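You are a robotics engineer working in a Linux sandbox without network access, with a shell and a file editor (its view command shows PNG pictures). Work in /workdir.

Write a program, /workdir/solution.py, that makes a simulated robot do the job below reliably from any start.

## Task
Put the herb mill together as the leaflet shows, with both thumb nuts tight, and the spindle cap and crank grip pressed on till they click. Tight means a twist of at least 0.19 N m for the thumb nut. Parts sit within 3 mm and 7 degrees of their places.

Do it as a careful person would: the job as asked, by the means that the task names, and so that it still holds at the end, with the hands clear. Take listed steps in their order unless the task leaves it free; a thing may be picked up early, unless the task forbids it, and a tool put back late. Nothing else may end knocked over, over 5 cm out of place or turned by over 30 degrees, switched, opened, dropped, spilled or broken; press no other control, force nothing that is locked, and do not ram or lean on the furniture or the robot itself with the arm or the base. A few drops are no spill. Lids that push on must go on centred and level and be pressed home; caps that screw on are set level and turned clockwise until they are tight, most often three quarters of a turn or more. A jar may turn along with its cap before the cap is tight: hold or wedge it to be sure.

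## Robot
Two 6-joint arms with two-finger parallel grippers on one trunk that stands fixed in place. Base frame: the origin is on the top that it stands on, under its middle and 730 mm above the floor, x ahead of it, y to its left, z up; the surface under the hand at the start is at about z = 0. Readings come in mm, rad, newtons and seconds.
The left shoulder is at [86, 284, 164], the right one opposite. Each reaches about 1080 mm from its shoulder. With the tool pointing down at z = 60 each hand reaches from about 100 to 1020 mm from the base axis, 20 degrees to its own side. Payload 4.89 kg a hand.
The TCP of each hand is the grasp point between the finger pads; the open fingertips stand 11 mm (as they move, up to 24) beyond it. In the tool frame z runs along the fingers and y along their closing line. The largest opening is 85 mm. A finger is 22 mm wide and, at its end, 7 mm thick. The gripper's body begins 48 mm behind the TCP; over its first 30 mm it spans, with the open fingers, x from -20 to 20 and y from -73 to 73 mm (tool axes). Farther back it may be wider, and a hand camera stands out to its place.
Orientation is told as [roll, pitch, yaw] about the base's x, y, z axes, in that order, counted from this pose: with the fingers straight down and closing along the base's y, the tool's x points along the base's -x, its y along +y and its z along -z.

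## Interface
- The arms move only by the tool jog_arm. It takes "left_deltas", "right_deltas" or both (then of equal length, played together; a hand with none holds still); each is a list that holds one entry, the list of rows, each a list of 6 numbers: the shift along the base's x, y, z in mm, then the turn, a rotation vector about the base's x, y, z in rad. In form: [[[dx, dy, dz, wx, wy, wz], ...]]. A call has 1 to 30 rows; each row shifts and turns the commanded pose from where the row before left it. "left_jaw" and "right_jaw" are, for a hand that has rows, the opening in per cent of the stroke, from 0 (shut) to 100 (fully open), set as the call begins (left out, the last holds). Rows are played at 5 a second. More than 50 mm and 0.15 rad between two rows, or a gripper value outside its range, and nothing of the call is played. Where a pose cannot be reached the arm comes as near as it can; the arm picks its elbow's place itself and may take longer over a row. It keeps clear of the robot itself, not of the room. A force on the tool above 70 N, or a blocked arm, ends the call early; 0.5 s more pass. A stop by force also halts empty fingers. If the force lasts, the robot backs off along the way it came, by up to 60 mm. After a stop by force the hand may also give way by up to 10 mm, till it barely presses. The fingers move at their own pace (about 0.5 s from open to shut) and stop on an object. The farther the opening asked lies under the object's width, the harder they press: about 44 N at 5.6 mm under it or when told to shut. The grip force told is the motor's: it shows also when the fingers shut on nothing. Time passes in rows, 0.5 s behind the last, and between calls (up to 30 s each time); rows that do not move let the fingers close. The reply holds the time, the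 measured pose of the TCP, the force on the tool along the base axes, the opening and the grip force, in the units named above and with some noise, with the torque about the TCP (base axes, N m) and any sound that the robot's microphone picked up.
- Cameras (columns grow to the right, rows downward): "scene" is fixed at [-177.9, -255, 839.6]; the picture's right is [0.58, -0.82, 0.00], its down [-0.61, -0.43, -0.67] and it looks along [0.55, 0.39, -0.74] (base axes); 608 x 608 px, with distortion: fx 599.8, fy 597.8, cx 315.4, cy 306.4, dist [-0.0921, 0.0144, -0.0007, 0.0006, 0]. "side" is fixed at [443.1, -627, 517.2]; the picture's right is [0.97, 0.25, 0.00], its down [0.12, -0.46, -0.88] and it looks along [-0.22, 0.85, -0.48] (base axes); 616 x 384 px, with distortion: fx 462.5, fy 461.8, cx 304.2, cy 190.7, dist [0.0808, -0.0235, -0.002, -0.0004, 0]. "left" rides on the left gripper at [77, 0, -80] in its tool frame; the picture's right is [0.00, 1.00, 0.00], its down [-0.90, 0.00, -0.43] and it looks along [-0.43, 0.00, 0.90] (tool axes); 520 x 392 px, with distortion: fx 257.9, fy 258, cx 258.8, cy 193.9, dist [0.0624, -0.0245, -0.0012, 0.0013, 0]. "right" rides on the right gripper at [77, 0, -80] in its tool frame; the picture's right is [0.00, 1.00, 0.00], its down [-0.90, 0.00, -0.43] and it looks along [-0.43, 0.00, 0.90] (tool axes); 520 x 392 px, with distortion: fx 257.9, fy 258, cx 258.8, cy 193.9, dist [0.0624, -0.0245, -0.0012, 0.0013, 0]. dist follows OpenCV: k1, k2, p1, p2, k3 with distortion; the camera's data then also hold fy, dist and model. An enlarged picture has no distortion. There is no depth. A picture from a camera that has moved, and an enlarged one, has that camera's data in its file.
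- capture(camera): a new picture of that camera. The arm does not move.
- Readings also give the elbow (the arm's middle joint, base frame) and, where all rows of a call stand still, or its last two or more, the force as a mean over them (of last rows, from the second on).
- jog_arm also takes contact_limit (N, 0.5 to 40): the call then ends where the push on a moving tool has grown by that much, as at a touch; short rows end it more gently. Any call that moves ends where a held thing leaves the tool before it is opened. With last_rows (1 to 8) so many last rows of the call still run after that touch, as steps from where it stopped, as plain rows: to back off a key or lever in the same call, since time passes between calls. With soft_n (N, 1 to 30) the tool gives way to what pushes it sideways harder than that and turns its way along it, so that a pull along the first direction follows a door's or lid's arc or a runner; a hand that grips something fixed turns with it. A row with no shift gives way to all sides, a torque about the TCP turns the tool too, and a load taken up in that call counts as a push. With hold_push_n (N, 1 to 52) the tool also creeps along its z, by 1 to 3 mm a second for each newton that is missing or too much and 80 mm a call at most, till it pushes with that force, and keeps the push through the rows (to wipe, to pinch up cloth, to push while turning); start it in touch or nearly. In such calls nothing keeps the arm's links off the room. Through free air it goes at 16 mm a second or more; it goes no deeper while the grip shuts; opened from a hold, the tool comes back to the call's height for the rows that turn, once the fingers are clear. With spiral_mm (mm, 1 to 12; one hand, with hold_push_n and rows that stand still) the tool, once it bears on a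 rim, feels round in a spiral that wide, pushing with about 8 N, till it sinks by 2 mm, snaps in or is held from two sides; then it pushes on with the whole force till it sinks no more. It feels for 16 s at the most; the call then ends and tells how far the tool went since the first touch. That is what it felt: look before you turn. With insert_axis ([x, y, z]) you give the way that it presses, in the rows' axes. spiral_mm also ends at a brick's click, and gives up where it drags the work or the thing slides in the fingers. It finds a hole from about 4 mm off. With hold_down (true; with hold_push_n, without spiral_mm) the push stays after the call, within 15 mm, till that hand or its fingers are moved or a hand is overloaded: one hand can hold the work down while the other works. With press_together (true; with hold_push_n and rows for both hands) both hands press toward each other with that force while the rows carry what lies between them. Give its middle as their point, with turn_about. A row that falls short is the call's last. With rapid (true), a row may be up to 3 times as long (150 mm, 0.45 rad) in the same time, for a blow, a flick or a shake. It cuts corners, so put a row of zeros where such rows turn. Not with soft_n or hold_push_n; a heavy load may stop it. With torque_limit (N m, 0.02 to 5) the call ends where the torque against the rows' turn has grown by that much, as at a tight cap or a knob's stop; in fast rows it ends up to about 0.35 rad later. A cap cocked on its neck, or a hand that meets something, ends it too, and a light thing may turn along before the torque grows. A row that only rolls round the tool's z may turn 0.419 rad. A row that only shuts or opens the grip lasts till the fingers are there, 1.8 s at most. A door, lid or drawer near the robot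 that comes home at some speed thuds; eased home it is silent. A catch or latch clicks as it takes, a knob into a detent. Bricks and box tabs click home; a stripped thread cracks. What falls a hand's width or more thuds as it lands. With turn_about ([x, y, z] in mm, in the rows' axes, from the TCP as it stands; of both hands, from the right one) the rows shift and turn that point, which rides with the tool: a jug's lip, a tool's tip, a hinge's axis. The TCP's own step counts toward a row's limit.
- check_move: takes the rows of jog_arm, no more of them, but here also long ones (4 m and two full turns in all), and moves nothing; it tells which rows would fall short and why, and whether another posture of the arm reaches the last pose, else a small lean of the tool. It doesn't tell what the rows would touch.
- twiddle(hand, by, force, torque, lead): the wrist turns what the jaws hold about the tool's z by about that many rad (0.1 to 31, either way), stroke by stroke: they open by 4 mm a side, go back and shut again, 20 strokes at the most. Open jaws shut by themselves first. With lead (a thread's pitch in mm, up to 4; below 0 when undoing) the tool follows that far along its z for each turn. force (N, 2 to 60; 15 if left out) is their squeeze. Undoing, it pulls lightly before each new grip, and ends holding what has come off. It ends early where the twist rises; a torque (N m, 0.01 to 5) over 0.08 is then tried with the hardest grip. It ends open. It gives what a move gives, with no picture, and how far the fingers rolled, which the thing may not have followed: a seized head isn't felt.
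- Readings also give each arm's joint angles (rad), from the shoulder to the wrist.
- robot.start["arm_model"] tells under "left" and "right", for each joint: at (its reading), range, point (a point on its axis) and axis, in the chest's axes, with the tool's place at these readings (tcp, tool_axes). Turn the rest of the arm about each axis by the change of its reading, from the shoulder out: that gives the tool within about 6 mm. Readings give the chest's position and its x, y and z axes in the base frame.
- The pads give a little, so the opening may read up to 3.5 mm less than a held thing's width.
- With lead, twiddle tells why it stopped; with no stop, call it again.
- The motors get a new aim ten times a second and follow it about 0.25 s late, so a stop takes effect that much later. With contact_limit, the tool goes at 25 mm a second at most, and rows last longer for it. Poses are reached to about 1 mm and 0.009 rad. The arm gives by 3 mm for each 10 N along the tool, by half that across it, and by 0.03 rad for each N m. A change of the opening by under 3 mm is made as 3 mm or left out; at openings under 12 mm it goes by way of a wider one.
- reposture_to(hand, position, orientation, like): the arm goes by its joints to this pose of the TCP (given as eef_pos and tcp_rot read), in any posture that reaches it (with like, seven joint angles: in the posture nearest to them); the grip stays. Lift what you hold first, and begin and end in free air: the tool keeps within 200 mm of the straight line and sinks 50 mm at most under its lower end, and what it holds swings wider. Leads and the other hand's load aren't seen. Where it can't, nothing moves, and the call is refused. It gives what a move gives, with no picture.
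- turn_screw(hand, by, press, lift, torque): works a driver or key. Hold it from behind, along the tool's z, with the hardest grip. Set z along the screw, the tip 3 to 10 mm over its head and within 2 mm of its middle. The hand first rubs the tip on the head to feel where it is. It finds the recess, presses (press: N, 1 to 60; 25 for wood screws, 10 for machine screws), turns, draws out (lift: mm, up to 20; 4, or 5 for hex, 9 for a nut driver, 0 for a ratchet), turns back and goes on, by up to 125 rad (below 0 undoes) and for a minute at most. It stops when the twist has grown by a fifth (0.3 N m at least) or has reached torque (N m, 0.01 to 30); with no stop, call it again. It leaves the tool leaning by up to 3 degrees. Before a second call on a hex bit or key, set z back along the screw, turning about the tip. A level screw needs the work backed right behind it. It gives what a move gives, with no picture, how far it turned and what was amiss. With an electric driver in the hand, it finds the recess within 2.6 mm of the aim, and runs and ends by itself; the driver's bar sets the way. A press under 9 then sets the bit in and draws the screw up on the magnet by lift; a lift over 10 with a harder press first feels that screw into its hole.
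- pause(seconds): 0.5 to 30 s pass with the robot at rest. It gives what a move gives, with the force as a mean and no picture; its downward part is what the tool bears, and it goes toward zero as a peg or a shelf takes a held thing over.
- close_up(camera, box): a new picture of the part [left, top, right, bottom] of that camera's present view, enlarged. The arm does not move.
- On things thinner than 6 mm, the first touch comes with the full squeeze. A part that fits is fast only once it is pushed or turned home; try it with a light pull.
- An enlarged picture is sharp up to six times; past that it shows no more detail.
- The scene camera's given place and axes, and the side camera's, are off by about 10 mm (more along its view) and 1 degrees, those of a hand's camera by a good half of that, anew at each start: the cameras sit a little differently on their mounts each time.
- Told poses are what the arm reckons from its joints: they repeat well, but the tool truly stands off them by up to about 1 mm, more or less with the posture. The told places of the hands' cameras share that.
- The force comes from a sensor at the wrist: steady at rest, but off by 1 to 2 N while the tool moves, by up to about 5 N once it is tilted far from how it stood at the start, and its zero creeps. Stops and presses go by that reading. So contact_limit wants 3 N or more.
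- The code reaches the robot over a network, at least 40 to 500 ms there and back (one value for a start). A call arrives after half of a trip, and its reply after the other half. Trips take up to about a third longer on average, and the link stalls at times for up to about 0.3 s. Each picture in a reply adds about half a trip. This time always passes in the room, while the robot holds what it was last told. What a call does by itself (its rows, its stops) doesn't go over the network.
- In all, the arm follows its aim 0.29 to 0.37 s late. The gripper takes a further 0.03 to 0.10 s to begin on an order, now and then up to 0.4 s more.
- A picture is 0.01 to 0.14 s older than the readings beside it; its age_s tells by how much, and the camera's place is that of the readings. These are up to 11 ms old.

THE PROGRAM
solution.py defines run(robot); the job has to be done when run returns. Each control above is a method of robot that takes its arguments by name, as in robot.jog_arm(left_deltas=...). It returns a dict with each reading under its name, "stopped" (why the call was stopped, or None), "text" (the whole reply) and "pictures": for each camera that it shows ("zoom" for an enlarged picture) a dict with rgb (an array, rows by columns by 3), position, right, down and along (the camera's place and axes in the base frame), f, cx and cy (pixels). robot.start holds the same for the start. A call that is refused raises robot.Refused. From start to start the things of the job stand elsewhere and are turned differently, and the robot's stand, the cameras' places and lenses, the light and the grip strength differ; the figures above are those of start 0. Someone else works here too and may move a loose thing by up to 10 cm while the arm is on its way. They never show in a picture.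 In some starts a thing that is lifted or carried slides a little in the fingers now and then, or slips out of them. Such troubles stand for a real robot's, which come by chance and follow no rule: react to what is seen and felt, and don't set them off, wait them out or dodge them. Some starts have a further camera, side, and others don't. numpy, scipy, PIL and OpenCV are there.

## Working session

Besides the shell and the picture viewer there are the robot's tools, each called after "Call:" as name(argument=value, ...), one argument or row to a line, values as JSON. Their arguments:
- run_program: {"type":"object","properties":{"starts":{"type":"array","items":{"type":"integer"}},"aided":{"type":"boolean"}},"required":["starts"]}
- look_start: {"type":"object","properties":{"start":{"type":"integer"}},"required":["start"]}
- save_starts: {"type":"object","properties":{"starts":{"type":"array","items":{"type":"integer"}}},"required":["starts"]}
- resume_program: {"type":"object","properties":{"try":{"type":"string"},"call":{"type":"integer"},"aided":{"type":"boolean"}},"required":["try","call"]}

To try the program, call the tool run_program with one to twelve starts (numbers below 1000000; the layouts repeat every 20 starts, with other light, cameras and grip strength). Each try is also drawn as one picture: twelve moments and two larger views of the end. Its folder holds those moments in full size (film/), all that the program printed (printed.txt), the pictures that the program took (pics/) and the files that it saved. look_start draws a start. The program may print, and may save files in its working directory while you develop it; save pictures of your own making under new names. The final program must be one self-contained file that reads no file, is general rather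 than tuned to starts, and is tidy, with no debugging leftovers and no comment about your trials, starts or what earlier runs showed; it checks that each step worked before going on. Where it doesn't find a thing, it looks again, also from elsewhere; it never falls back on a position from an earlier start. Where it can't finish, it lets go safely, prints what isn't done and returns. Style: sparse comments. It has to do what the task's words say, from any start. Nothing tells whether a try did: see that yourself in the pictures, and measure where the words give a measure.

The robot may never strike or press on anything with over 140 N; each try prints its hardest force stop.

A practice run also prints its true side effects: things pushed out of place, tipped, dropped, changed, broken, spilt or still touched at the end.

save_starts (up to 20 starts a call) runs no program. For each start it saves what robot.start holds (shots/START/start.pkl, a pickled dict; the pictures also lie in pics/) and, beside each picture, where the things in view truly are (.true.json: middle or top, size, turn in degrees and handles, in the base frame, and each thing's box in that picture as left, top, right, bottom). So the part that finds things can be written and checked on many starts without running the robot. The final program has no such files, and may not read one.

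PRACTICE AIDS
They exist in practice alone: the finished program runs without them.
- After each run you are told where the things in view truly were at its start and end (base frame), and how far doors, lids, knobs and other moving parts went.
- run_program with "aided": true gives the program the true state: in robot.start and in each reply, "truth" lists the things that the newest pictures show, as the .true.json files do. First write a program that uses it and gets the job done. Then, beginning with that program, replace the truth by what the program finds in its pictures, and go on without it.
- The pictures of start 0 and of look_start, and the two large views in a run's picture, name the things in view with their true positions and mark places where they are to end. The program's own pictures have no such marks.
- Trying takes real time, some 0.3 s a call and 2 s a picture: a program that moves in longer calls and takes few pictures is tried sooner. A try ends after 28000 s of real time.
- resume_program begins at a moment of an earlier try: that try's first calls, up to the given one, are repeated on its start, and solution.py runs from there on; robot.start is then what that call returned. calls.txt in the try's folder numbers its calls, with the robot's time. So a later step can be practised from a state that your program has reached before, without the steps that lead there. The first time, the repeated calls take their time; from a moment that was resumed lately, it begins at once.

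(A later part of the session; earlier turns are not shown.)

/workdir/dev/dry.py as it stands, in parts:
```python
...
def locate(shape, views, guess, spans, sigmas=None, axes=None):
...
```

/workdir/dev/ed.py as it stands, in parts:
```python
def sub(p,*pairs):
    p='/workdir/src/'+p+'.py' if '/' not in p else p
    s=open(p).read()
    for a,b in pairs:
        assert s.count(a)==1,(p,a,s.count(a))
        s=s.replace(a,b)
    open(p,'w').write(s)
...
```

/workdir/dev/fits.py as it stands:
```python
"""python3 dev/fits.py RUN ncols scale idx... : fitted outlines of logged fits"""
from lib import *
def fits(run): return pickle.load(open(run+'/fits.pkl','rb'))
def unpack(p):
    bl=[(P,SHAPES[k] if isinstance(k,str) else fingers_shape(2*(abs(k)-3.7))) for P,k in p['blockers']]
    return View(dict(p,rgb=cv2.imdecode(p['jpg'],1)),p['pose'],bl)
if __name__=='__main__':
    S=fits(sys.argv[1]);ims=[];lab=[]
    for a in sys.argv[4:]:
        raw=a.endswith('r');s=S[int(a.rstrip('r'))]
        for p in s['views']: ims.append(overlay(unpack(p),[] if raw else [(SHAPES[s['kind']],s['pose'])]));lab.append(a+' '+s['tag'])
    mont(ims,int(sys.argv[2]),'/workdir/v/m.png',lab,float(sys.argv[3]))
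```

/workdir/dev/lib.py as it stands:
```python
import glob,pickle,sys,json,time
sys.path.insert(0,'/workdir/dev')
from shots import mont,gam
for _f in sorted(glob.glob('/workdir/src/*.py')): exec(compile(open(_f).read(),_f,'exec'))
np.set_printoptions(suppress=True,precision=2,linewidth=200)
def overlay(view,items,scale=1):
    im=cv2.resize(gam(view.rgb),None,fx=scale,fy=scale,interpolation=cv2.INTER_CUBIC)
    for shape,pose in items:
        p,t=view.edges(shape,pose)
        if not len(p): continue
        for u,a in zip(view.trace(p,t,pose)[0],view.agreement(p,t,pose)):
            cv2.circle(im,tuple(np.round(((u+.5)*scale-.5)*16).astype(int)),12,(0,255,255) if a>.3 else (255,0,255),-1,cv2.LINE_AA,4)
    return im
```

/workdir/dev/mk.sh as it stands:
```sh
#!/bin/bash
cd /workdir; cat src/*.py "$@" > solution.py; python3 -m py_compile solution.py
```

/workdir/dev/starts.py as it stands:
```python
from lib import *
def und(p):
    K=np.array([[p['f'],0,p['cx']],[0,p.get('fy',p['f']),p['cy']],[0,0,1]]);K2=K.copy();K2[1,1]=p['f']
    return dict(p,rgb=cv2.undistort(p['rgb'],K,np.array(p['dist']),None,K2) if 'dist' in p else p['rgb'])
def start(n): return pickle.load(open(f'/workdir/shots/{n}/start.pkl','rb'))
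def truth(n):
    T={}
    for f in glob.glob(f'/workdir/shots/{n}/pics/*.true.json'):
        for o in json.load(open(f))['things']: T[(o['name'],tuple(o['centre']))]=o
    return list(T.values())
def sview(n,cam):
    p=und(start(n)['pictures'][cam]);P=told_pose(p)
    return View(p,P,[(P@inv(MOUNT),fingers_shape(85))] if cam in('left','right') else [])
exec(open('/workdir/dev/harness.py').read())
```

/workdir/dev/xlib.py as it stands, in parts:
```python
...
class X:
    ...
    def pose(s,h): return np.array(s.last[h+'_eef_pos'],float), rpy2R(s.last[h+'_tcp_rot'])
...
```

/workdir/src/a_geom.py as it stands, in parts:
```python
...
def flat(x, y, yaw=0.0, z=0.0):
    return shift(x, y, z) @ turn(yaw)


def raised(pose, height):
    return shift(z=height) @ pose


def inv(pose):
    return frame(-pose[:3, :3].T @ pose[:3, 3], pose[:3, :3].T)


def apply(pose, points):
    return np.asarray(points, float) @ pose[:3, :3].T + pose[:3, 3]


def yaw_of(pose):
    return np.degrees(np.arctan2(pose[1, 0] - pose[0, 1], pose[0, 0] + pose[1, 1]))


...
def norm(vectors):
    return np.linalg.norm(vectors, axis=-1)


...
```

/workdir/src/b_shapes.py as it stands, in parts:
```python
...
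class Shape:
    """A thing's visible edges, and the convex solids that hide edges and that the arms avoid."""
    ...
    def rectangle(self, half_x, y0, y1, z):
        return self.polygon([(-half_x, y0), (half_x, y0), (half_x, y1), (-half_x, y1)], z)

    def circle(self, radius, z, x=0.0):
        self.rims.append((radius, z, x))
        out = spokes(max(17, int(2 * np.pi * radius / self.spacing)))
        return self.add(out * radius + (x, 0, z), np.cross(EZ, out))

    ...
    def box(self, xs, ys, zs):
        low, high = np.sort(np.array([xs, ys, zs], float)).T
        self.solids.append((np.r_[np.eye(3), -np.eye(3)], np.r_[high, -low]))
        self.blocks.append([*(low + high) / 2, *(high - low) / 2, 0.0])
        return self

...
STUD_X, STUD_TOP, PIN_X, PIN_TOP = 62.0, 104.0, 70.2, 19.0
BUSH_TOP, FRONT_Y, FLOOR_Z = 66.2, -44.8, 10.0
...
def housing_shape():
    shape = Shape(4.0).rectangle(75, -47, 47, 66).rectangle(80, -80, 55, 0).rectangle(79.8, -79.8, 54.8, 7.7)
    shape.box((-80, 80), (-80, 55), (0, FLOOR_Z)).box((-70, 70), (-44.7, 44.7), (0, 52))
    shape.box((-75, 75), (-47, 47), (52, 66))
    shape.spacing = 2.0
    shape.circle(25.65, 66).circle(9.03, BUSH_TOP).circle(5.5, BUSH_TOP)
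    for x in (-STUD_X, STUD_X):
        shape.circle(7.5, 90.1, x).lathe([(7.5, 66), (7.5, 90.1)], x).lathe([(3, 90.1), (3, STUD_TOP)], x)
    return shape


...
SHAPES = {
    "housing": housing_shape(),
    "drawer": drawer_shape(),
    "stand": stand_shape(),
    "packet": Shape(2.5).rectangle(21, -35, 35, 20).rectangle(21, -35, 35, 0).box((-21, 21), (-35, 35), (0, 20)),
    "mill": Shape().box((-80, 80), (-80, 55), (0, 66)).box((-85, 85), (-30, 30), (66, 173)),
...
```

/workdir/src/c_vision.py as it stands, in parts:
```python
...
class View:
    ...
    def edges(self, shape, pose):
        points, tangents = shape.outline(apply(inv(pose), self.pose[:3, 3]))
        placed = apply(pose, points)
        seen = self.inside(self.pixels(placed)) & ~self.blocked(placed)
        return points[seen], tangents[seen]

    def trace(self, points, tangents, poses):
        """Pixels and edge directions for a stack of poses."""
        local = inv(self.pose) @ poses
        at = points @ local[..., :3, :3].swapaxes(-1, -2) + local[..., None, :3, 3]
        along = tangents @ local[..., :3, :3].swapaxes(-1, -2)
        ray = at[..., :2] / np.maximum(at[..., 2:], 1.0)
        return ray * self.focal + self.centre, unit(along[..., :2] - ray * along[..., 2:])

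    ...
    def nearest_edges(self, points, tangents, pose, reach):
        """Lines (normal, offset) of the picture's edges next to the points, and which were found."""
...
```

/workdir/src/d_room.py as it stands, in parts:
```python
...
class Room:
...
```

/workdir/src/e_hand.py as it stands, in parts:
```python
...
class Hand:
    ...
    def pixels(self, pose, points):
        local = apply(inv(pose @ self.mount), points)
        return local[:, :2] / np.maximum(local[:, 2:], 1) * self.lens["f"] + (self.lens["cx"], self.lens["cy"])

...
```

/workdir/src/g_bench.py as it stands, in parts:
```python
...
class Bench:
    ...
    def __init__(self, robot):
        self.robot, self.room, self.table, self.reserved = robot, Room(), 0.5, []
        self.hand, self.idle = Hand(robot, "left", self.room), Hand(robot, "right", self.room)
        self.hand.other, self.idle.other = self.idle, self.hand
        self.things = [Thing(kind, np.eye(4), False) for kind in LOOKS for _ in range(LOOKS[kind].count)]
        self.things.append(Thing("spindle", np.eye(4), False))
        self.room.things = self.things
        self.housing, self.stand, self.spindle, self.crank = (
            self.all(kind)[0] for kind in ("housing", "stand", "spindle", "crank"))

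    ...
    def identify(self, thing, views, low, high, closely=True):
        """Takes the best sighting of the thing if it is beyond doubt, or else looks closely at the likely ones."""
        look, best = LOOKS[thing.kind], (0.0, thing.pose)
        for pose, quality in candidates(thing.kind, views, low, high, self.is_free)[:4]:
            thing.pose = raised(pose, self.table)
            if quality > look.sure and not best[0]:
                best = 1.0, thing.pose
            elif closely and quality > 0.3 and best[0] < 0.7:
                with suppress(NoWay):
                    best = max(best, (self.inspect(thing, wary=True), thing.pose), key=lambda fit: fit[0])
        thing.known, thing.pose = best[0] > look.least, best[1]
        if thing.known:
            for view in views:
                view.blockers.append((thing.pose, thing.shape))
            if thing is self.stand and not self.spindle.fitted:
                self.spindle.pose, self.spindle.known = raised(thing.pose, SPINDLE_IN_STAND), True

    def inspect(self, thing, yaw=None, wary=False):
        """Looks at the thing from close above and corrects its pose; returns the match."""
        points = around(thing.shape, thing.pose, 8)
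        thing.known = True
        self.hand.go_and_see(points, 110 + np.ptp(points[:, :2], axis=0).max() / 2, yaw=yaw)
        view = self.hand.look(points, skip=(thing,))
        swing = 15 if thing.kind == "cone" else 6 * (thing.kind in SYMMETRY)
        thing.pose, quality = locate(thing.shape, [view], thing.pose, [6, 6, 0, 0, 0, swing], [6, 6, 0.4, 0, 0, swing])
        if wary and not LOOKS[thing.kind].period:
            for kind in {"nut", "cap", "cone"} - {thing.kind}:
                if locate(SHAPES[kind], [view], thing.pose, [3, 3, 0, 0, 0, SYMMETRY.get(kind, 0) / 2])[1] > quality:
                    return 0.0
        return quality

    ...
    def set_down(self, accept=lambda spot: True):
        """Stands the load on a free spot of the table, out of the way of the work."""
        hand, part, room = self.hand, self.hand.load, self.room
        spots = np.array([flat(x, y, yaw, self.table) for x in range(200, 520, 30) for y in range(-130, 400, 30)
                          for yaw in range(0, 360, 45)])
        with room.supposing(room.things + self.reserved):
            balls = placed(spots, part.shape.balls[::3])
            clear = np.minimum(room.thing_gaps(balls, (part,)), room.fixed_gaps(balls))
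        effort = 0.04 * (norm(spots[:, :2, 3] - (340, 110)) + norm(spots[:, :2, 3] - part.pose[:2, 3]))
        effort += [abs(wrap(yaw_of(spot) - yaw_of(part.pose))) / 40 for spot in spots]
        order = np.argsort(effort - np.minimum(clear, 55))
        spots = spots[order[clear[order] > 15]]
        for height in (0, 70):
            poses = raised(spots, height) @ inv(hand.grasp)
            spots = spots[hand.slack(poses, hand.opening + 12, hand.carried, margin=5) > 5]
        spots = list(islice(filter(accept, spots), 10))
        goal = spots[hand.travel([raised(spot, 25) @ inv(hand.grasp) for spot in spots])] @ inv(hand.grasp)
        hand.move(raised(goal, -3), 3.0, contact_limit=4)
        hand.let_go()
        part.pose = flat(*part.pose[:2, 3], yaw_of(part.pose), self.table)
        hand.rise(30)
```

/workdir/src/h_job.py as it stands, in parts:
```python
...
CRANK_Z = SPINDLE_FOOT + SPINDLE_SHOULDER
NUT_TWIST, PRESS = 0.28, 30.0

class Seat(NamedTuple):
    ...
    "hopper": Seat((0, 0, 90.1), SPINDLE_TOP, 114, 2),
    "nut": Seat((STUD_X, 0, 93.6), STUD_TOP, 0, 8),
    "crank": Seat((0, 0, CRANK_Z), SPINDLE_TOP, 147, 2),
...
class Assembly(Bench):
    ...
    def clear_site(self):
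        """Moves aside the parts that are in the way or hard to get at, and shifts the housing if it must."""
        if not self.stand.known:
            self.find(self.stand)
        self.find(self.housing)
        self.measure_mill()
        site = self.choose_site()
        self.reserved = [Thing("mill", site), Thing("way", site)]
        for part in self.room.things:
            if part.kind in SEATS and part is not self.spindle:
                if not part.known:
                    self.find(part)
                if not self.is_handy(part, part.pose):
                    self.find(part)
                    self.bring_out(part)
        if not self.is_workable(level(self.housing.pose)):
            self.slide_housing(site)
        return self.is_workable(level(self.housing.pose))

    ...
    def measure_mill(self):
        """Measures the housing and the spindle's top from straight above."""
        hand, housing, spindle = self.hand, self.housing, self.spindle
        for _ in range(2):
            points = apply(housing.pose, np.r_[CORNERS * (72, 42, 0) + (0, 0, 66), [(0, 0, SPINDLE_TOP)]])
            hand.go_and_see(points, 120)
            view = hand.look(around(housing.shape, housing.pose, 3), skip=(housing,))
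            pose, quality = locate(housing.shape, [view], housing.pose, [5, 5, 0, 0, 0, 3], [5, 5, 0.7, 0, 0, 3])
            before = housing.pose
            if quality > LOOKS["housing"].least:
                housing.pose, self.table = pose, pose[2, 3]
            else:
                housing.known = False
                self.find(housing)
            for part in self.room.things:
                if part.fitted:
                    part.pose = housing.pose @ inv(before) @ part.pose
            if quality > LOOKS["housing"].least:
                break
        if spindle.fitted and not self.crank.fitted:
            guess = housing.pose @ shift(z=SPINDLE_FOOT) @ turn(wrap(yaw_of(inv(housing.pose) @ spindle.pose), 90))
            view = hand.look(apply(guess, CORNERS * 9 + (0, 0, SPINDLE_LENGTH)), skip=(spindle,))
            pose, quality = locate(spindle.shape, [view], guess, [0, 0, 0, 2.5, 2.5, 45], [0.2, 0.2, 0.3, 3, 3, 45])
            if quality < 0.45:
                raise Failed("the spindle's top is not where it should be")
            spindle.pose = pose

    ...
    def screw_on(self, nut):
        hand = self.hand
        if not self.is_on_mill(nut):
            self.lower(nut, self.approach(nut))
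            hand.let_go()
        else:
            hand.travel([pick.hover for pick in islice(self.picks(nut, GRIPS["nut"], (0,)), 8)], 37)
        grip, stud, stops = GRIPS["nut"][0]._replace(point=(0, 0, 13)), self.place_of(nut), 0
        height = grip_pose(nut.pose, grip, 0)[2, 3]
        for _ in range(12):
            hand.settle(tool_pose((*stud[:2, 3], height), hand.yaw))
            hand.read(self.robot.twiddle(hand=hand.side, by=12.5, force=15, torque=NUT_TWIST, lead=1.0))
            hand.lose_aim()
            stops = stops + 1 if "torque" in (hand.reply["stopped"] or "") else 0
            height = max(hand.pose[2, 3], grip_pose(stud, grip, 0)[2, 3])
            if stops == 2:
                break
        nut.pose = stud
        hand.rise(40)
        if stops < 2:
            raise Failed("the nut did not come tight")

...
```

```bash
cd /workdir; cat dev/ed.py dev/dry.py dev/all.sh; cat runs/011_start36/printed.txt | cut -c1-300 | tail -30
```

```text
def sub(p,*pairs):
    p='/workdir/src/'+p+'.py' if '/' not in p else p
    s=open(p).read()
    for a,b in pairs:
        assert s.count(a)==1,(p,a,s.count(a))
        s=s.replace(a,b)
    open(p,'w').write(s)
def between(p,a,b,new):
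    p='/workdir/src/'+p+'.py' if '/' not in p else p
    s=open(p).read(); i=s.index(a); j=s.index(b,i) if b else len(s)
    open(p,'w').write(s[:i]+new+s[j:])
"""dry run with perfect vision and a kinematic robot: python3 dev/dry.py [-v] n..."""
import sys, io, contextlib
sys.path.insert(0, '/workdir/dev')
exec(open('/workdir/dev/lib.py').read()); exec(open('/workdir/dev/starts.py').read().replace('from lib import *', ''))
import traceback
VERB = '-v' in sys.argv
class Dry:
    class Refused(Exception): pass
    def __init__(s, n):
        s.start = start(n); T = truth(n); s.room = room_from_truth(T); s.r = {k: v for k, v in s.start.items() if k not in ('pictures', 'arm_model')}
        s.r['text'] = ''; s.r['stopped'] = None; s.held = None; s.calls = 0; s.notes = []; s.worst = (99, '')
        s.P = {h: frame(s.r[h + '_eef_pos'], Rotation.from_euler('xyz', s.r[h + '_tcp_rot']).as_matrix() @ DOWN) for h in ('left', 'right')}
        s.home = {id(t): t.pose.copy() for t in s.room.things}; s.tw = 0
        if not any(t.kind == 'stand' for t in s.room.things): s.room.things.append(Thing('stand', raised(s.one('spindle').pose, -4)))
        for o in T:
            if 'packet' in o['name']: s.room.things.append(Thing('packet', flat(*o['centre'][:2], 0)))
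    def one(s, k): return [t for t in s.room.things if t.kind == k][0]
    def jog_arm(s, **k):
        r = s.r = dict(s.r); s.calls += 1; r['text'] = ''; r['stopped'] = None
        for h in ('left', 'right'):
            if h + '_deltas' not in k: continue
            rows = k[h + '_deltas'][0]; assert 1 <= len(rows) <= 30
            if h + '_jaw' in k:
                w = k[h + '_jaw'] * .85
                if w == 0 and h == 'left' and not s.held:
                    tip = apply(s.P[h], (0, 0, 20))
                    c = [(norm(apply(t.pose, g.point) - tip), i, g) for i, t in enumerate(s.room.things) for g in GRIPS.get(t.kind, ())]
                    d, i, g = min(c)
                    if d < 14: s.held = s.room.things[i]; s.g = inv(s.P[h]) @ s.held.pose; w = g.width
                elif s.held and h == 'left' and w > r['left_gripper_width']:
                    t = s.held; s.held = None; H = s.one('housing').pose; loc = (inv(H) @ t.pose)[:3, 3]
                    if t.kind != 'housing' and loc[2] > 6:
                        x, y, z = SEATS[t.kind].place
                        t.pose = t.pose.copy(); t.pose[2, 3] = z
                        if t.kind == 'drawer': t.pose = H @ shift(x, y, z)
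                    else: t.pose = flat(*t.pose[:2, 3], yaw_of(t.pose))
                r[h + '_gripper_width'] = w
            for w in np.array(rows):
                assert norm(w[:3]) <= 50 and norm(w[3:]) <= .15, w
                s.P[h] = frame(s.P[h][:3, 3] + w[:3], rot(w[3:]) @ s.P[h][:3, :3])
                if s.held and h == 'left': s.held.pose = s.P[h] @ s.g
            r[h + '_eef_pos'] = list(s.P[h][:3, 3]); r[h + '_tcp_rot'] = list(Rotation.from_matrix(s.P[h][:3, :3] @ DOWN).as_euler('xyz'))
            r['clock'] = round(r['clock'] + len(rows) * .2 + .9, 1)
            if 'hold_push_n' in k: r['text'] = 'click'
            if VERB: print('   ', s.calls, callers(), s.P[h][:3, 3], np.degrees(r[h + '_tcp_rot']).round(), r[h + '_gripper_width'])
        return r
    def check_move(s, **k): return dict(text='every row is in reach')
    def twiddle(s, **k):
        s.tw += 1; return dict(s.r, stopped='the twist at the wrist rose to the torque asked for')
    def pause(s, **k): return s.r
    def close_up(s, camera, box):
        C = s.P[camera] @ MOUNT; z = 520 / (box[2] - box[0])
        return dict(pictures=dict(zoom=dict(rgb=IMG, position=C[:3, 3], right=C[:3, 0], down=C[:3, 1], along=C[:3, 2], f=258 * z, cx=(258.8 - box[0]) * z, cy=(193.9 - box[1]) * z)))
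IMG = np.zeros((392, 520, 3), np.uint8)
def callers(n=2, k=4):
    out = []; f = sys._getframe(n)
    while f and len(out) < k:
        if f.f_code.co_name not in ('play', 'move', '<lambda>', '<genexpr>', '<listcomp>', 'wrapped', 'once', 'attempt', 'zoom', 'view'): out.append(f.f_code.co_name)
        f = f.f_back
    return '<'.join(out)
NAMES = {id(v): k for k, v in SHAPES.items()}
def _vinit(self, picture, pose, blockers=()):
    self.rgb, self.pose, self.blockers = picture["rgb"], pose, list(blockers)
    self.focal, self.centre = picture["f"], np.array([picture["cx"], picture["cy"]]); self.size = np.array(self.rgb.shape[1::-1])
View.__init__ = _vinit
def locate(shape, views, guess, spans, sigmas=None, axes=None):
    kind = NAMES.get(id(shape))
    if kind is None: return guess, 1.0
    t = min([t for t in R.room.things if t.kind == kind], key=lambda t: norm((t.pose - guess)[:3, 3]))
    if norm((t.pose - guess)[:3, 3]) > max(spans[:3]) * 1.5 + 3: return guess, 0.1
    pose = t.pose.copy()
    per = SYMMETRY.get(kind)
    d = yaw_of(guess) - yaw_of(pose)
    pose = pose @ turn(d - (wrap(d, per) if per else 0))
    n = sum(len(v.edges(shape, pose)[0]) for v in views)
    if n < 40: R.notes.append(f'few({n}):{callers(2,1)}:{kind}')
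    return pose, 0.85
def candidates(kind, views, low, high, is_free):
    return [(flat(*t.pose[:2, 3], yaw_of(t.pose)), 0.95) for t in R.room.things if t.kind == kind and is_free(t.pose[:2, 3])]
def table_ends(view): return R.room.far_wall - 6, R.room.left_wall - 6
def find_leaflet(views, far): return R.room.leaflet, 1.0
def traced(cls, *names):
    for name in names:
        def make(f, name):
            def wrapped(self, *a, **k):
                kind = getattr(a[0], 'kind', '') if a else ''
                if VERB: print('==', name, kind)
                t = time.process_time(); r = f(self, *a, **k); t = time.process_time() - t
                if name == 'bring_out': R.notes.append(f'out:{kind}>{a[0].pose[0,3]:.0f},{a[0].pose[1,3]:.0f}')
                if name == 'choose_site' and np.abs(r - self.housing.pose).max() > .3: R.notes.append(f'site{six(inv(self.housing.pose) @ r)[[0,1,5]].round()}')
                if name == 'take' and tilt_of(self.hand.pose @ FLIP) > 1: R.notes.append(f'pitch:{kind}:{tilt_of(self.hand.pose @ FLIP):.0f}')
                if t > 8: R.notes.append(f'slow:{name}:{kind}:{t:.0f}')
                return r
            return wrapped
        setattr(cls, name, make(getattr(cls, name), name))
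traced(Assembly, 'choose_site', 'bring_out', 'slide_housing', 'set_down', 'take')
if __name__ == '__main__':
    for n in [int(a) for a in sys.argv[1:] if a != '-v']:
        R = Dry(n); t = time.process_time(); print('---', n)
        try: run(R)
        except Exception: traceback.print_exc(limit=-4)
        print(f'   clock {R.r["clock"]:.0f} calls {R.calls} cpu {time.process_time() - t:.0f}', ' '.join(R.notes), flush=True)
#!/bin/bash
cd /workdir; L=${@:-$(seq 0 19)}; export OMP_NUM_THREADS=1 OPENBLAS_NUM_THREADS=1
echo $L | tr ' ' '\n' | xargs -P2 -I{} sh -c 'timeout 150 python3 dev/dry.py {} > /tmp/dry{}.txt 2>&1'
for n in $L; do uniq /tmp/dry$n.txt | grep -v "is together" | sed 's/Not done.*//; s/few(37):approach:housing//' | tr '\n' ' ' | cut -c1-420; echo; done
DROPPED
  see nut [0.84 4.39 0.09 0.   0.   0.  ] q 0.71 at [210.64 -21.18   0.98] 0.0
  at grasp #178 t312.9 p[210.9 -21.6  35.7] r[ 0.11 -0.17 -0.17] F[ 0.  -0.7  0.1] M[ 0.1  -0.01  0.01] w40.9 g0.0
  shut #179 t314.3 p[210.9 -21.6  35.6] r[ 0.11 -0.11 -0.17] F[ 0.1 -0.2  0.3] M[0.04 0.   0.01] w24.5 g35.9
  lifted #180 t315.9 p[210.7 -21.4  80.7] r[ 0.11 -0.11 -0.17] F[ 0.2 -0.6 -0.7] M[0.09 0.   0.  ] w24.5 g35.8
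  in hand nut [ 0.56  0.08 -0.24 -0.02 -0.23 -0.  ] q 0.6
  hover #185 t325.6 p[398.3  98.7 142.8] r[ 0.32  0.05 90.3 ] F[ 0.8  0.3 -0.5] M[-0.03  0.11  0.01] w24.5 g36.0
  miss [-0.48 -0.32 -0.01]
   [186 jog_arm] stopped in row 5 (left hand): TOUCH
  lowered #186 t327.2 p[398.4  99.3 135.6] r[ 0.32  0.05 90.3 ] F[0.2 0.  0.3] M[ 0.01 -0.02  0.02] w24.5 g35.5
  part at [398.28  99.07 100.98]
   TRUTH {'name': 'thumb nut', 'centre': [153.0, -22.0, 11.0], 'size': [25.0, 25.0, 22.0], 'yaw': -44.0, 'tilt': 0, 'foot_top_z': [0.0, 22.0]}
   TRUTH {'name': 'thumb nut', 'centre': [398.0, 99.0, 111.0], 'size': [25.0, 25.0, 22.0], 'yaw': -168.0, 'tilt': 0, 'foot_top_z': [100.0, 122.0]}
CHECKPOINT nut_low 187
   [188 twiddle] fingers rolled: 20.42 | strokes: 7
twiddled #188 t392.5 p[398.5  98.8 131.7] r[   1.26   -0.17 -179.27] F[0.4 0.  0.2] M[0.01 0.04 0.01] w37.1 g0.1
None
   TRUTH {'name': 'thumb nut', 'centre': [153.0, -22.0, 11.0], 'size': [25.0, 25.0, 22.0], 'yaw': -44.0, 'tilt': 0, 'foot_top_z': [0.0, 22.0]}
   TRUTH {'name': 'thumb nut', 'centre': [398.0, 99.0, 108.0], 'size': [25.0, 25.0, 22.0], 'yaw': 106.0, 'tilt': 0, 'foot_top_z': [97.0, 119.0]}
   [190 twiddle] fingers rolled: 15.708 | strokes: 6
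twiddled #190 t453.6 p[397.2  99.  129.9] r[   0.82   -1.42 -178.76] F[-0.7 -0.1 -0.7] M[ 0.01 -0.11  0.  ] w37.1 g0.0
None
   TRUTH {'name': 'thumb nut', 'centre': [153.0, -22.0, 11.0], 'size': [25.0, 25.0, 22.0], 'yaw': -44.0, 'tilt': 0, 'foot_top_z': [0.0, 22.0]}
   TRUTH {'name': 'thumb nut', 'centre': [397.0, 99.0, 105.0], 'size': [25.0, 25.0, 22.0], 'yaw': -74.0, 'tilt': 0, 'foot_top_z': [94.0, 116.0]}
   [192 twiddle] fingers rolled: 1.798 | strokes: 3 | stopped: the twist at the wrist rose to the torque asked for
twiddled #192 t477.7 p[397.1  98.7 129.4] r[ -0.51  -1.04 -64.51] F[ 0.8  0.7 -1.3] M[-0.09  0.09  0.  ] w36.4 g0.0
the twist at the wrist rose to the torque asked for
   TRUTH {'name': 'thumb nut', 'centre': [153.0, -22.0, 11.0], 'size': [25.0, 25.0, 22.0], 'yaw': -44.0, 'tilt': 0, 'foot_top_z': [0.0, 22.0]}
   TRUTH {'name': 'thumb nut', 'centre': [397.0, 99.0, 105.0], 'size': [25.0, 25.0, 22.0], 'yaw': 164.0, 'tilt': 0, 'foot_top_z': [94.0, 116.0]}
CHECKPOINT nut1 193
```

```bash
cd /workdir; cat > /tmp/hz.py <<'E'
import sys; sys.path.insert(0,'/workdir/dev')
from fits import *
for run in ('runs/019_start6','runs/017_start2'):
    S=fits(run); sh=SHAPES['housing']
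    for i,s in enumerate(S):
        if s['kind']=='housing' and s['tag'].startswith('measure_mill') and i<112:
            v=unpack(s['views'][0]); g=flat(*s['pose'][:2,3],yaw_of(s['pose']))
            p0,q0=locate(sh,[v],g,[2,2,0,0,0,1],[5,5,0,0,0,3]); p1,q1=locate(sh,[v],g,[2,2,0,0,0,1],[5,5,5,0,0,3])
            print(i,p0[:3,3],round(q0,2),p1[:3,3],round(q1,2),'cam',apply(inv(g),v.pose[:3,3]).round(), end=' ')
            pts,tan=v.edges(sh,p0); n,d,f=v.nearest_edges(pts,tan,p0,3.0); px=v.trace(pts,tan,p0)[0]
            c=v.pixels(apply(p0,pts*(0,0,1)+np.c_[np.where(pts[:,2]>80,np.sign(pts[:,0])*62,0),0*pts[:,:2]]))
            e=(d-(px*n).sum(1))*np.sign(((px-c)*n).sum(1))*norm(apply(p0,pts)-v.pose[:3,3])/v.focal
            r=norm(pts[:,:2])
            G={'top':(pts[:,2]==66)&(r>40),'b0':pts[:,2]==0,'b7':np.isclose(pts[:,2],7.7),'rec':(pts[:,2]==66)&(r<30),'bush':pts[:,2]==BUSH_TOP,'post':np.isclose(pts[:,2],90.1)}
            print(' '.join(f'{k}:{np.median(e[m&f]):.2f}({(m&f).sum()})' for k,m in G.items() if (m&f).sum()>3))
E
python3 /tmp/hz.py; python3 dev/fits.py runs/019_start6 2 1.0 21 56 83 94
```

```text
21 [355.58 177.56   0.  ] 0.91 [355.59 177.57  -0.28] 0.9 cam [  6.  -4. 290.] top:-0.16(100) rec:0.30(80) bush:0.04(45) post:0.05(44)
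36 [356.56 177.62   0.  ] 0.91 [356.55 177.62  -0.18] 0.9 cam [  6.  -6. 290.] top:-0.13(114) rec:0.32(80) bush:0.03(45) post:0.06(45)
46 [356.01 177.44   0.  ] 0.86 [356.01 177.44  -0.45] 0.86 cam [  6.  -2. 291.] top:-0.23(114) rec:0.25(80) bush:-0.00(36) post:0.06(44)
56 [355.99 177.45   0.  ] 0.84 [356.05 177.52  -0.78] 0.85 cam [  5.  -4. 291.] top:-0.27(114) rec:0.22(80) bush:0.03(25) post:0.06(44)
67 [356.18 177.37   0.  ] 0.84 [356.23 177.4   -0.74] 0.84 cam [  3.  -5. 290.] top:-0.21(111) rec:0.20(80) post:0.05(45)
83 [355.98 177.35   0.  ] 0.79 [355.99 177.49  -0.96] 0.79 cam [  1.  -6. 290.] top:-0.27(113) post:0.05(44)
94 [355.81 176.95   0.  ] 0.78 [356.04 177.47  -1.59] 0.78 cam [ -5.  -3. 290.] top:-0.13(97)
105 [354.84 176.15   0.  ] 0.75 [355.15 177.04  -1.29] 0.75 cam [ -3.  -5. 290.] top:-0.07(92)
109 [354.12 176.93   0.  ] 0.77 [354.31 177.42  -1.44] 0.77 cam [ -3.   6. 290.] top:-0.13(96)
24 [267.61 119.13   0.  ] 0.81 [267.72 119.21  -0.98] 0.81 cam [ -0.  -3. 272.] top:-0.28(114) rec:0.16(80) bush:0.05(44) post:0.02(42)
55 [301.48 108.29   0.  ] 0.85 [301.51 108.35  -0.7 ] 0.85 cam [  0.   2. 272.] top:-0.31(113) rec:0.23(80) bush:0.00(45) post:0.03(43)
65 [301.38 108.4    0.  ] 0.85 [301.37 108.44  -0.59] 0.85 cam [  2.   2. 272.] top:-0.28(108) rec:0.24(80) bush:0.03(38) post:0.01(43)
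79 [301.89 108.09   0.  ] 0.86 [301.93 108.17  -0.74] 0.88 cam [  2.  -2. 272.] top:-0.20(114) rec:0.22(80) bush:0.03(28) post:0.02(43)
90 [301.85 108.11   0.  ] 0.85 [301.92 108.22  -0.9 ] 0.86 cam [  3.  -3. 271.] top:-0.23(114) rec:0.22(80) post:0.02(43)
```

View /workdir/v/m.png

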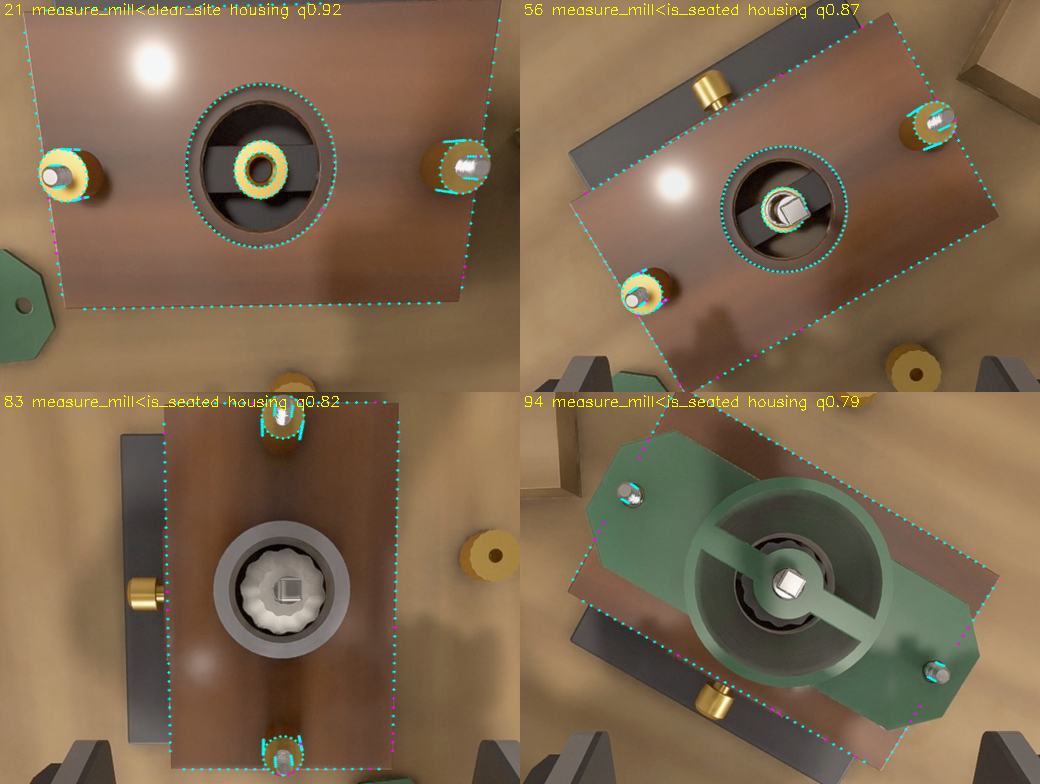

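```bash
cd /workdir; python3 - <<'E'
import sys; sys.path.insert(0,'/workdir/dev')
from ed import *
sub('b_shapes',("Shape(4.0).rectangle(75, -47, 47, 66).rectangle(80, -80, 55, 0).rectangle(79.8, -79.8, 54.8, 7.7)","Shape(4.0).rectangle(74.75, -46.75, 46.75, 66).rectangle(80, -80, 55, 0).rectangle(79.8, -79.8, 54.8, FLOOR_Z)"),
 ("shape.circle(25.65, 66)","shape.circle(25.9, 66)"))
E
sed -i "s/np.isclose(pts\[:,2\],7.7)/np.isclose(pts[:,2],10)/" /tmp/hz.py; python3 /tmp/hz.py; python3 dev/fits.py runs/019_start6 2 1.0 20 45 82 104
```

```text
21 [355.61 177.55   0.  ] 0.89 [355.61 177.56  -0.  ] 0.89 cam [  6.  -4. 290.] top:0.04(103) rec:0.01(81) bush:0.04(45) post:0.06(44)
36 [356.58 177.61   0.  ] 0.9 [356.56 177.59   0.19] 0.91 cam [  6.  -6. 290.] top:0.05(114) rec:0.04(81) bush:0.04(45) post:0.05(45)
46 [356.08 177.44   0.  ] 0.86 [356.06 177.43  -0.73] 0.87 cam [  6.  -2. 291.] top:-0.19(114) b7:-0.25(43) rec:0.01(81) bush:0.00(36) post:0.06(44)
56 [356.07 177.48   0.  ] 0.86 [356.06 177.52  -0.64] 0.86 cam [  5.  -4. 291.] top:-0.19(113) b7:-0.23(46) rec:-0.01(81) bush:0.07(26) post:0.06(44)
67 [356.31 177.46   0.  ] 0.84 [356.31 177.48  -0.71] 0.85 cam [  3.  -5. 290.] top:-0.18(113) b7:-0.30(45) rec:0.05(81) post:0.06(45)
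83 [356.03 177.44   0.  ] 0.82 [356.07 177.5   -0.81] 0.81 cam [  1.  -6. 290.] top:-0.07(111) b7:-0.48(49) post:0.03(44)
94 [356.04 177.08   0.  ] 0.81 [356.15 177.41  -1.02] 0.83 cam [ -5.  -3. 290.] top:-0.04(94) b7:-0.48(46)
105 [355.21 177.13   0.  ] 0.78 [355.27 176.96  -0.82] 0.78 cam [ -3.  -5. 290.] top:-0.07(92) b7:-0.43(46)
109 [354.41 177.44   0.  ] 0.82 [354.41 177.5   -0.66] 0.83 cam [ -3.   6. 290.] top:-0.09(97) b7:-0.26(46)
24 [267.7  119.23   0.  ] 0.82 [267.71 119.26  -0.5 ] 0.81 cam [ -0.  -3. 272.] top:-0.06(114) b7:-0.54(45) rec:0.02(80) bush:0.02(44) post:0.03(42)
55 [301.44 108.34   0.  ] 0.87 [301.44 108.34  -0.45] 0.87 cam [  0.   2. 272.] top:-0.02(113) b7:-0.67(45) rec:-0.02(81) bush:0.00(45) post:0.02(43)
65 [301.3  108.44   0.  ] 0.87 [301.3  108.43  -0.39] 0.87 cam [  2.   2. 272.] top:-0.02(108) b7:-0.64(46) rec:-0.01(81) bush:0.04(38) post:0.03(43)
79 [301.84 108.12   0.  ] 0.88 [301.87 108.16  -0.46] 0.88 cam [  2.  -2. 272.] top:0.02(114) b7:-0.64(43) rec:-0.03(81) bush:0.03(28) post:0.03(43)
90 [301.8  108.16   0.  ] 0.86 [301.84 108.22  -0.6 ] 0.87 cam [  3.  -3. 271.] top:-0.01(114) b7:-0.62(44) rec:-0.02(81) post:0.03(43)
```

View /workdir/v/m.png

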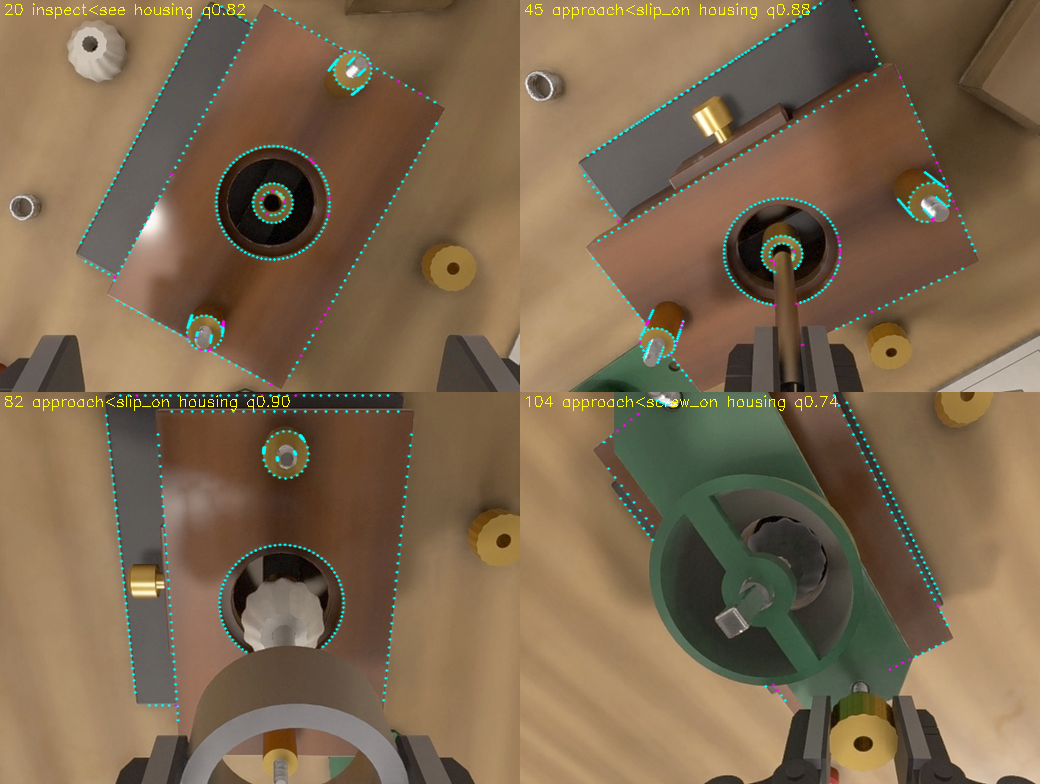

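```bash
cd /workdir; python3 - <<'E'
import sys; sys.path.insert(0,'/workdir/dev')
from ed import *
sub('b_shapes',(".rectangle(79.8, -79.8, 54.8, FLOOR_Z)",".rectangle(79.8, -79.8, 54.8, 8)"),("shape.box((-80, 80), (-80, 55), (0, FLOOR_Z))","shape.box((-80, 80), (-80, 55), (0, 8))"))
sub('g_bench',("self.robot, self.room, self.table, self.reserved = robot, Room(), 0.5, []","self.robot, self.room, self.reserved = robot, Room(), []"),
 ("thing.pose = raised(pose, self.table)","thing.pose = pose"),
 ("""        thing.pose, quality = locate(thing.shape, [view], thing.pose, [6, 6, 0, 0, 0, swing], [6, 6, 0.4, 0, 0, swing])
""","""        thing.pose, quality = locate(thing.shape, [view], thing.pose, [6, 6, 0, 0, 0, swing])
"""),
 ("flat(x, y, yaw, self.table) for x","flat(x, y, yaw) for x"),
 ("yaw_of(part.pose), self.table)","yaw_of(part.pose))"))
sub('h_job',("[5, 5, 0, 0, 0, 3], [5, 5, 0.7, 0, 0, 3])","[5, 5, 0, 0, 0, 3])"),
 ("housing.pose, self.table = pose, pose[2, 3]","housing.pose = pose"),
 ('"nut": Seat((STUD_X, 0, 93.6), STUD_TOP, 0, 8)','"nut": Seat((STUD_X, 0, 93.8), STUD_TOP, 0, 8.4)'),
 ("NUT_TWIST, PRESS = 0.28, 30.0","NUT_TWIST, PRESS = 0.26, 30.0"),
 ("by=12.5, force=15, torque=NUT_TWIST, lead=1.0))","by=1.5 if stops else 12.5, force=15, torque=NUT_TWIST, lead=1.0))"))
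E
grep -n "table" src/*.py | grep self; sed -i "s/np.isclose(pts\[:,2\],10)/np.isclose(pts[:,2],8)/" /tmp/hz.py; python3 /tmp/hz.py; dev/mk.sh dev/log.py
```

```text
src/h_job.py:354:        yield "looking over the table", lambda: (self.measure_room(), self.survey())
21 [355.61 177.56   0.  ] 0.9 [355.62 177.58  -0.07] 0.9 cam [  6.  -4. 290.] top:0.04(103) rec:0.01(81) bush:0.04(45) post:0.06(44)
36 [356.58 177.61   0.  ] 0.9 [356.57 177.6    0.19] 0.91 cam [  6.  -6. 290.] top:0.05(114) rec:0.05(81) bush:0.04(45) post:0.05(45)
46 [356.01 177.44   0.  ] 0.87 [356.01 177.43   0.04] 0.87 cam [  6.  -2. 291.] top:-0.12(114) b7:0.30(44) rec:0.01(81) bush:-0.01(36) post:0.05(44)
56 [355.99 177.48   0.  ] 0.87 [355.99 177.47  -0.06] 0.87 cam [  5.  -4. 291.] top:-0.14(113) b7:0.27(44) rec:-0.01(81) bush:0.03(25) post:0.06(44)
67 [356.23 177.47   0.  ] 0.84 [356.23 177.48  -0.09] 0.84 cam [  3.  -5. 290.] top:-0.13(112) b7:0.18(45) rec:-0.01(81) post:0.06(45)
83 [355.99 177.46   0.  ] 0.83 [355.99 177.5   -0.21] 0.82 cam [  1.  -6. 290.] top:-0.03(111) b7:0.02(49) post:0.02(44)
94 [355.98 177.14   0.  ] 0.82 [356.01 177.54  -0.37] 0.82 cam [ -5.  -3. 290.] top:-0.00(94) b7:0.01(45)
105 [355.12 177.15   0.  ] 0.77 [355.12 177.15  -0.12] 0.78 cam [ -3.  -5. 290.] top:0.01(91) b7:0.00(46)
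109 [354.26 177.53   0.  ] 0.82 [354.2  176.79   0.17] 0.82 cam [ -3.   6. 290.] top:0.01(97) b7:0.11(46)
24 [267.71 119.2    0.  ] 0.82 [267.72 119.21  -0.23] 0.82 cam [ -0.  -3. 272.] top:-0.04(114) b7:0.03(46) rec:0.00(80) bush:0.03(44) post:0.03(42)
55 [301.44 108.32   0.  ] 0.88 [301.46 108.31  -0.19] 0.88 cam [  0.   2. 272.] top:-0.03(113) b7:0.01(46) rec:-0.01(81) bush:0.00(45) post:0.02(43)
65 [301.31 108.41   0.  ] 0.88 [301.32 108.41  -0.13] 0.87 cam [  2.   2. 272.] top:-0.02(108) b7:0.00(46) rec:-0.02(81) bush:0.05(38) post:0.03(43)
79 [301.86 108.11   0.  ] 0.89 [301.87 108.13  -0.22] 0.89 cam [  2.  -2. 272.] top:0.01(114) b7:-0.04(44) rec:-0.02(81) bush:0.02(28) post:0.03(43)
90 [301.82 108.15   0.  ] 0.88 [301.85 108.18  -0.34] 0.88 cam [  3.  -3. 271.] top:-0.01(114) b7:-0.04(45) rec:-0.02(81) post:0.03(43)
```

Call:
run_program(
  starts=[6],
  aided=true,
)

```text
start 6: the program ran to its end; ended at 1070 s after 664 calls; force stops 0; side effects: none; picture: runs/020_start6/film.png
truly, at the start (base frame, mm): mill housing middle [343.0, 179.0, 52.0], turned -94.0 degrees; catch drawer middle [387.0, 441.0, 19.0], turned 18.0 degrees; spindle middle [364.0, 327.0, 59.0], turned -62.0 degrees; burr spring middle [233.0, 117.0, 6.0], turned -133.0 degrees; cone burr middle [236.0, 213.0, 10.0], turned 178.0 degrees; ring burr middle [130.0, 154.0, 15.0], turned 84.0 degrees; hopper middle [409.0, -2.0, 21.0], turned -88.0 degrees; crank middle [132.0, -25.0, 10.0], turned -116.0 degrees; thumb nut middle [463.0, 187.0, 11.0], turned 20.0 degrees; thumb nut middle [204.0, -3.0, 11.0], turned -53.0 degrees; spindle cap middle [255.0, 14.0, 8.0], turned 52.0 degrees; crank grip middle [501.0, -159.0, 16.0], turned 109.0 degrees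; cornflower tea packet middle [460.0, -222.0, 10.0], turned -90.0 degrees; leaflet middle [619.0, 168.0, 133.0], turned -87.0 degrees; marigold tea packet middle [360.0, -222.0, 10.0], turned -90.0 degrees; spindle stand middle [364.0, 327.0, 15.0], turned -62.0 degrees
truly, at the end (base frame, mm): mill housing middle [346.0, 159.0, 52.0], turned -96.0 degrees; catch drawer middle [341.0, 159.0, 29.0], turned -95.0 degrees; spindle middle [359.0, 157.0, 103.0], turned -96.0 degrees; burr spring middle [358.0, 158.0, 72.0], turned -144.0 degrees; cone burr middle [359.0, 158.0, 88.0], turned 151.0 degrees; ring burr middle [359.0, 157.0, 75.0], turned 75.0 degrees; hopper middle [359.0, 158.0, 111.0], turned -96.0 degrees; crank middle [132.0, -25.0, 10.0], turned -116.0 degrees; thumb nut middle [365.0, 219.0, 111.0], turned -101.0 degrees; thumb nut middle [353.0, 96.0, 105.0], turned -110.0 degrees; spindle cap middle [255.0, 14.0, 8.0], turned 52.0 degrees; crank grip middle [501.0, -159.0, 16.0], turned 109.0 degrees; cream mailer back wall middle [412.0, -490.0, 2.0], turned to -0.0 degrees (shut 90.0, open 0.0); cream mailer middle [327.0, -490.0, 2.0], turned -90.0 degrees; cream mailer left back ear middle [411.0, -375.0, 2.0], turned to 0.0 degrees (shut 90.0, open 0.0); cream mailer lid middle [496.0, -490.0, 2.0], turned to -0.0 degrees (shut 90.0, open 0.0)
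truly, parts that move: cream mailer back wall turns from 90 (shut) to 0 (open) degrees: -0 at the start, -0 to -0 on the way, -0 at the end; cream mailer left back ear turns from 90 (shut) to 0 (open) degrees: 0 at the start, 0 to 0 on the way, 0 at the end; cream mailer lid turns from 90 (shut) to 0 (open) degrees: -0 at the start, -0 to -0 on the way, -0 at the end; cream mailer left inner wall turns from 90 (shut) to 0 (open) degrees: 0 at the start, 0 to 0 on the way, 0 at the end
Trying again: the drawer did not go into its opening
Trying again: the nut did not come tight
Trying again: the nut did not come tight
Trying again: the nut did not come tight
Trying again: the nut did not come tight
Trying again: the nut did not come tight
Trying again: the nut did not come tight
Stopped while fitting the nut: the nut did not come tight. Not done: fitting the nut, fitting the crank, fitting the cap, fitting the grip
```

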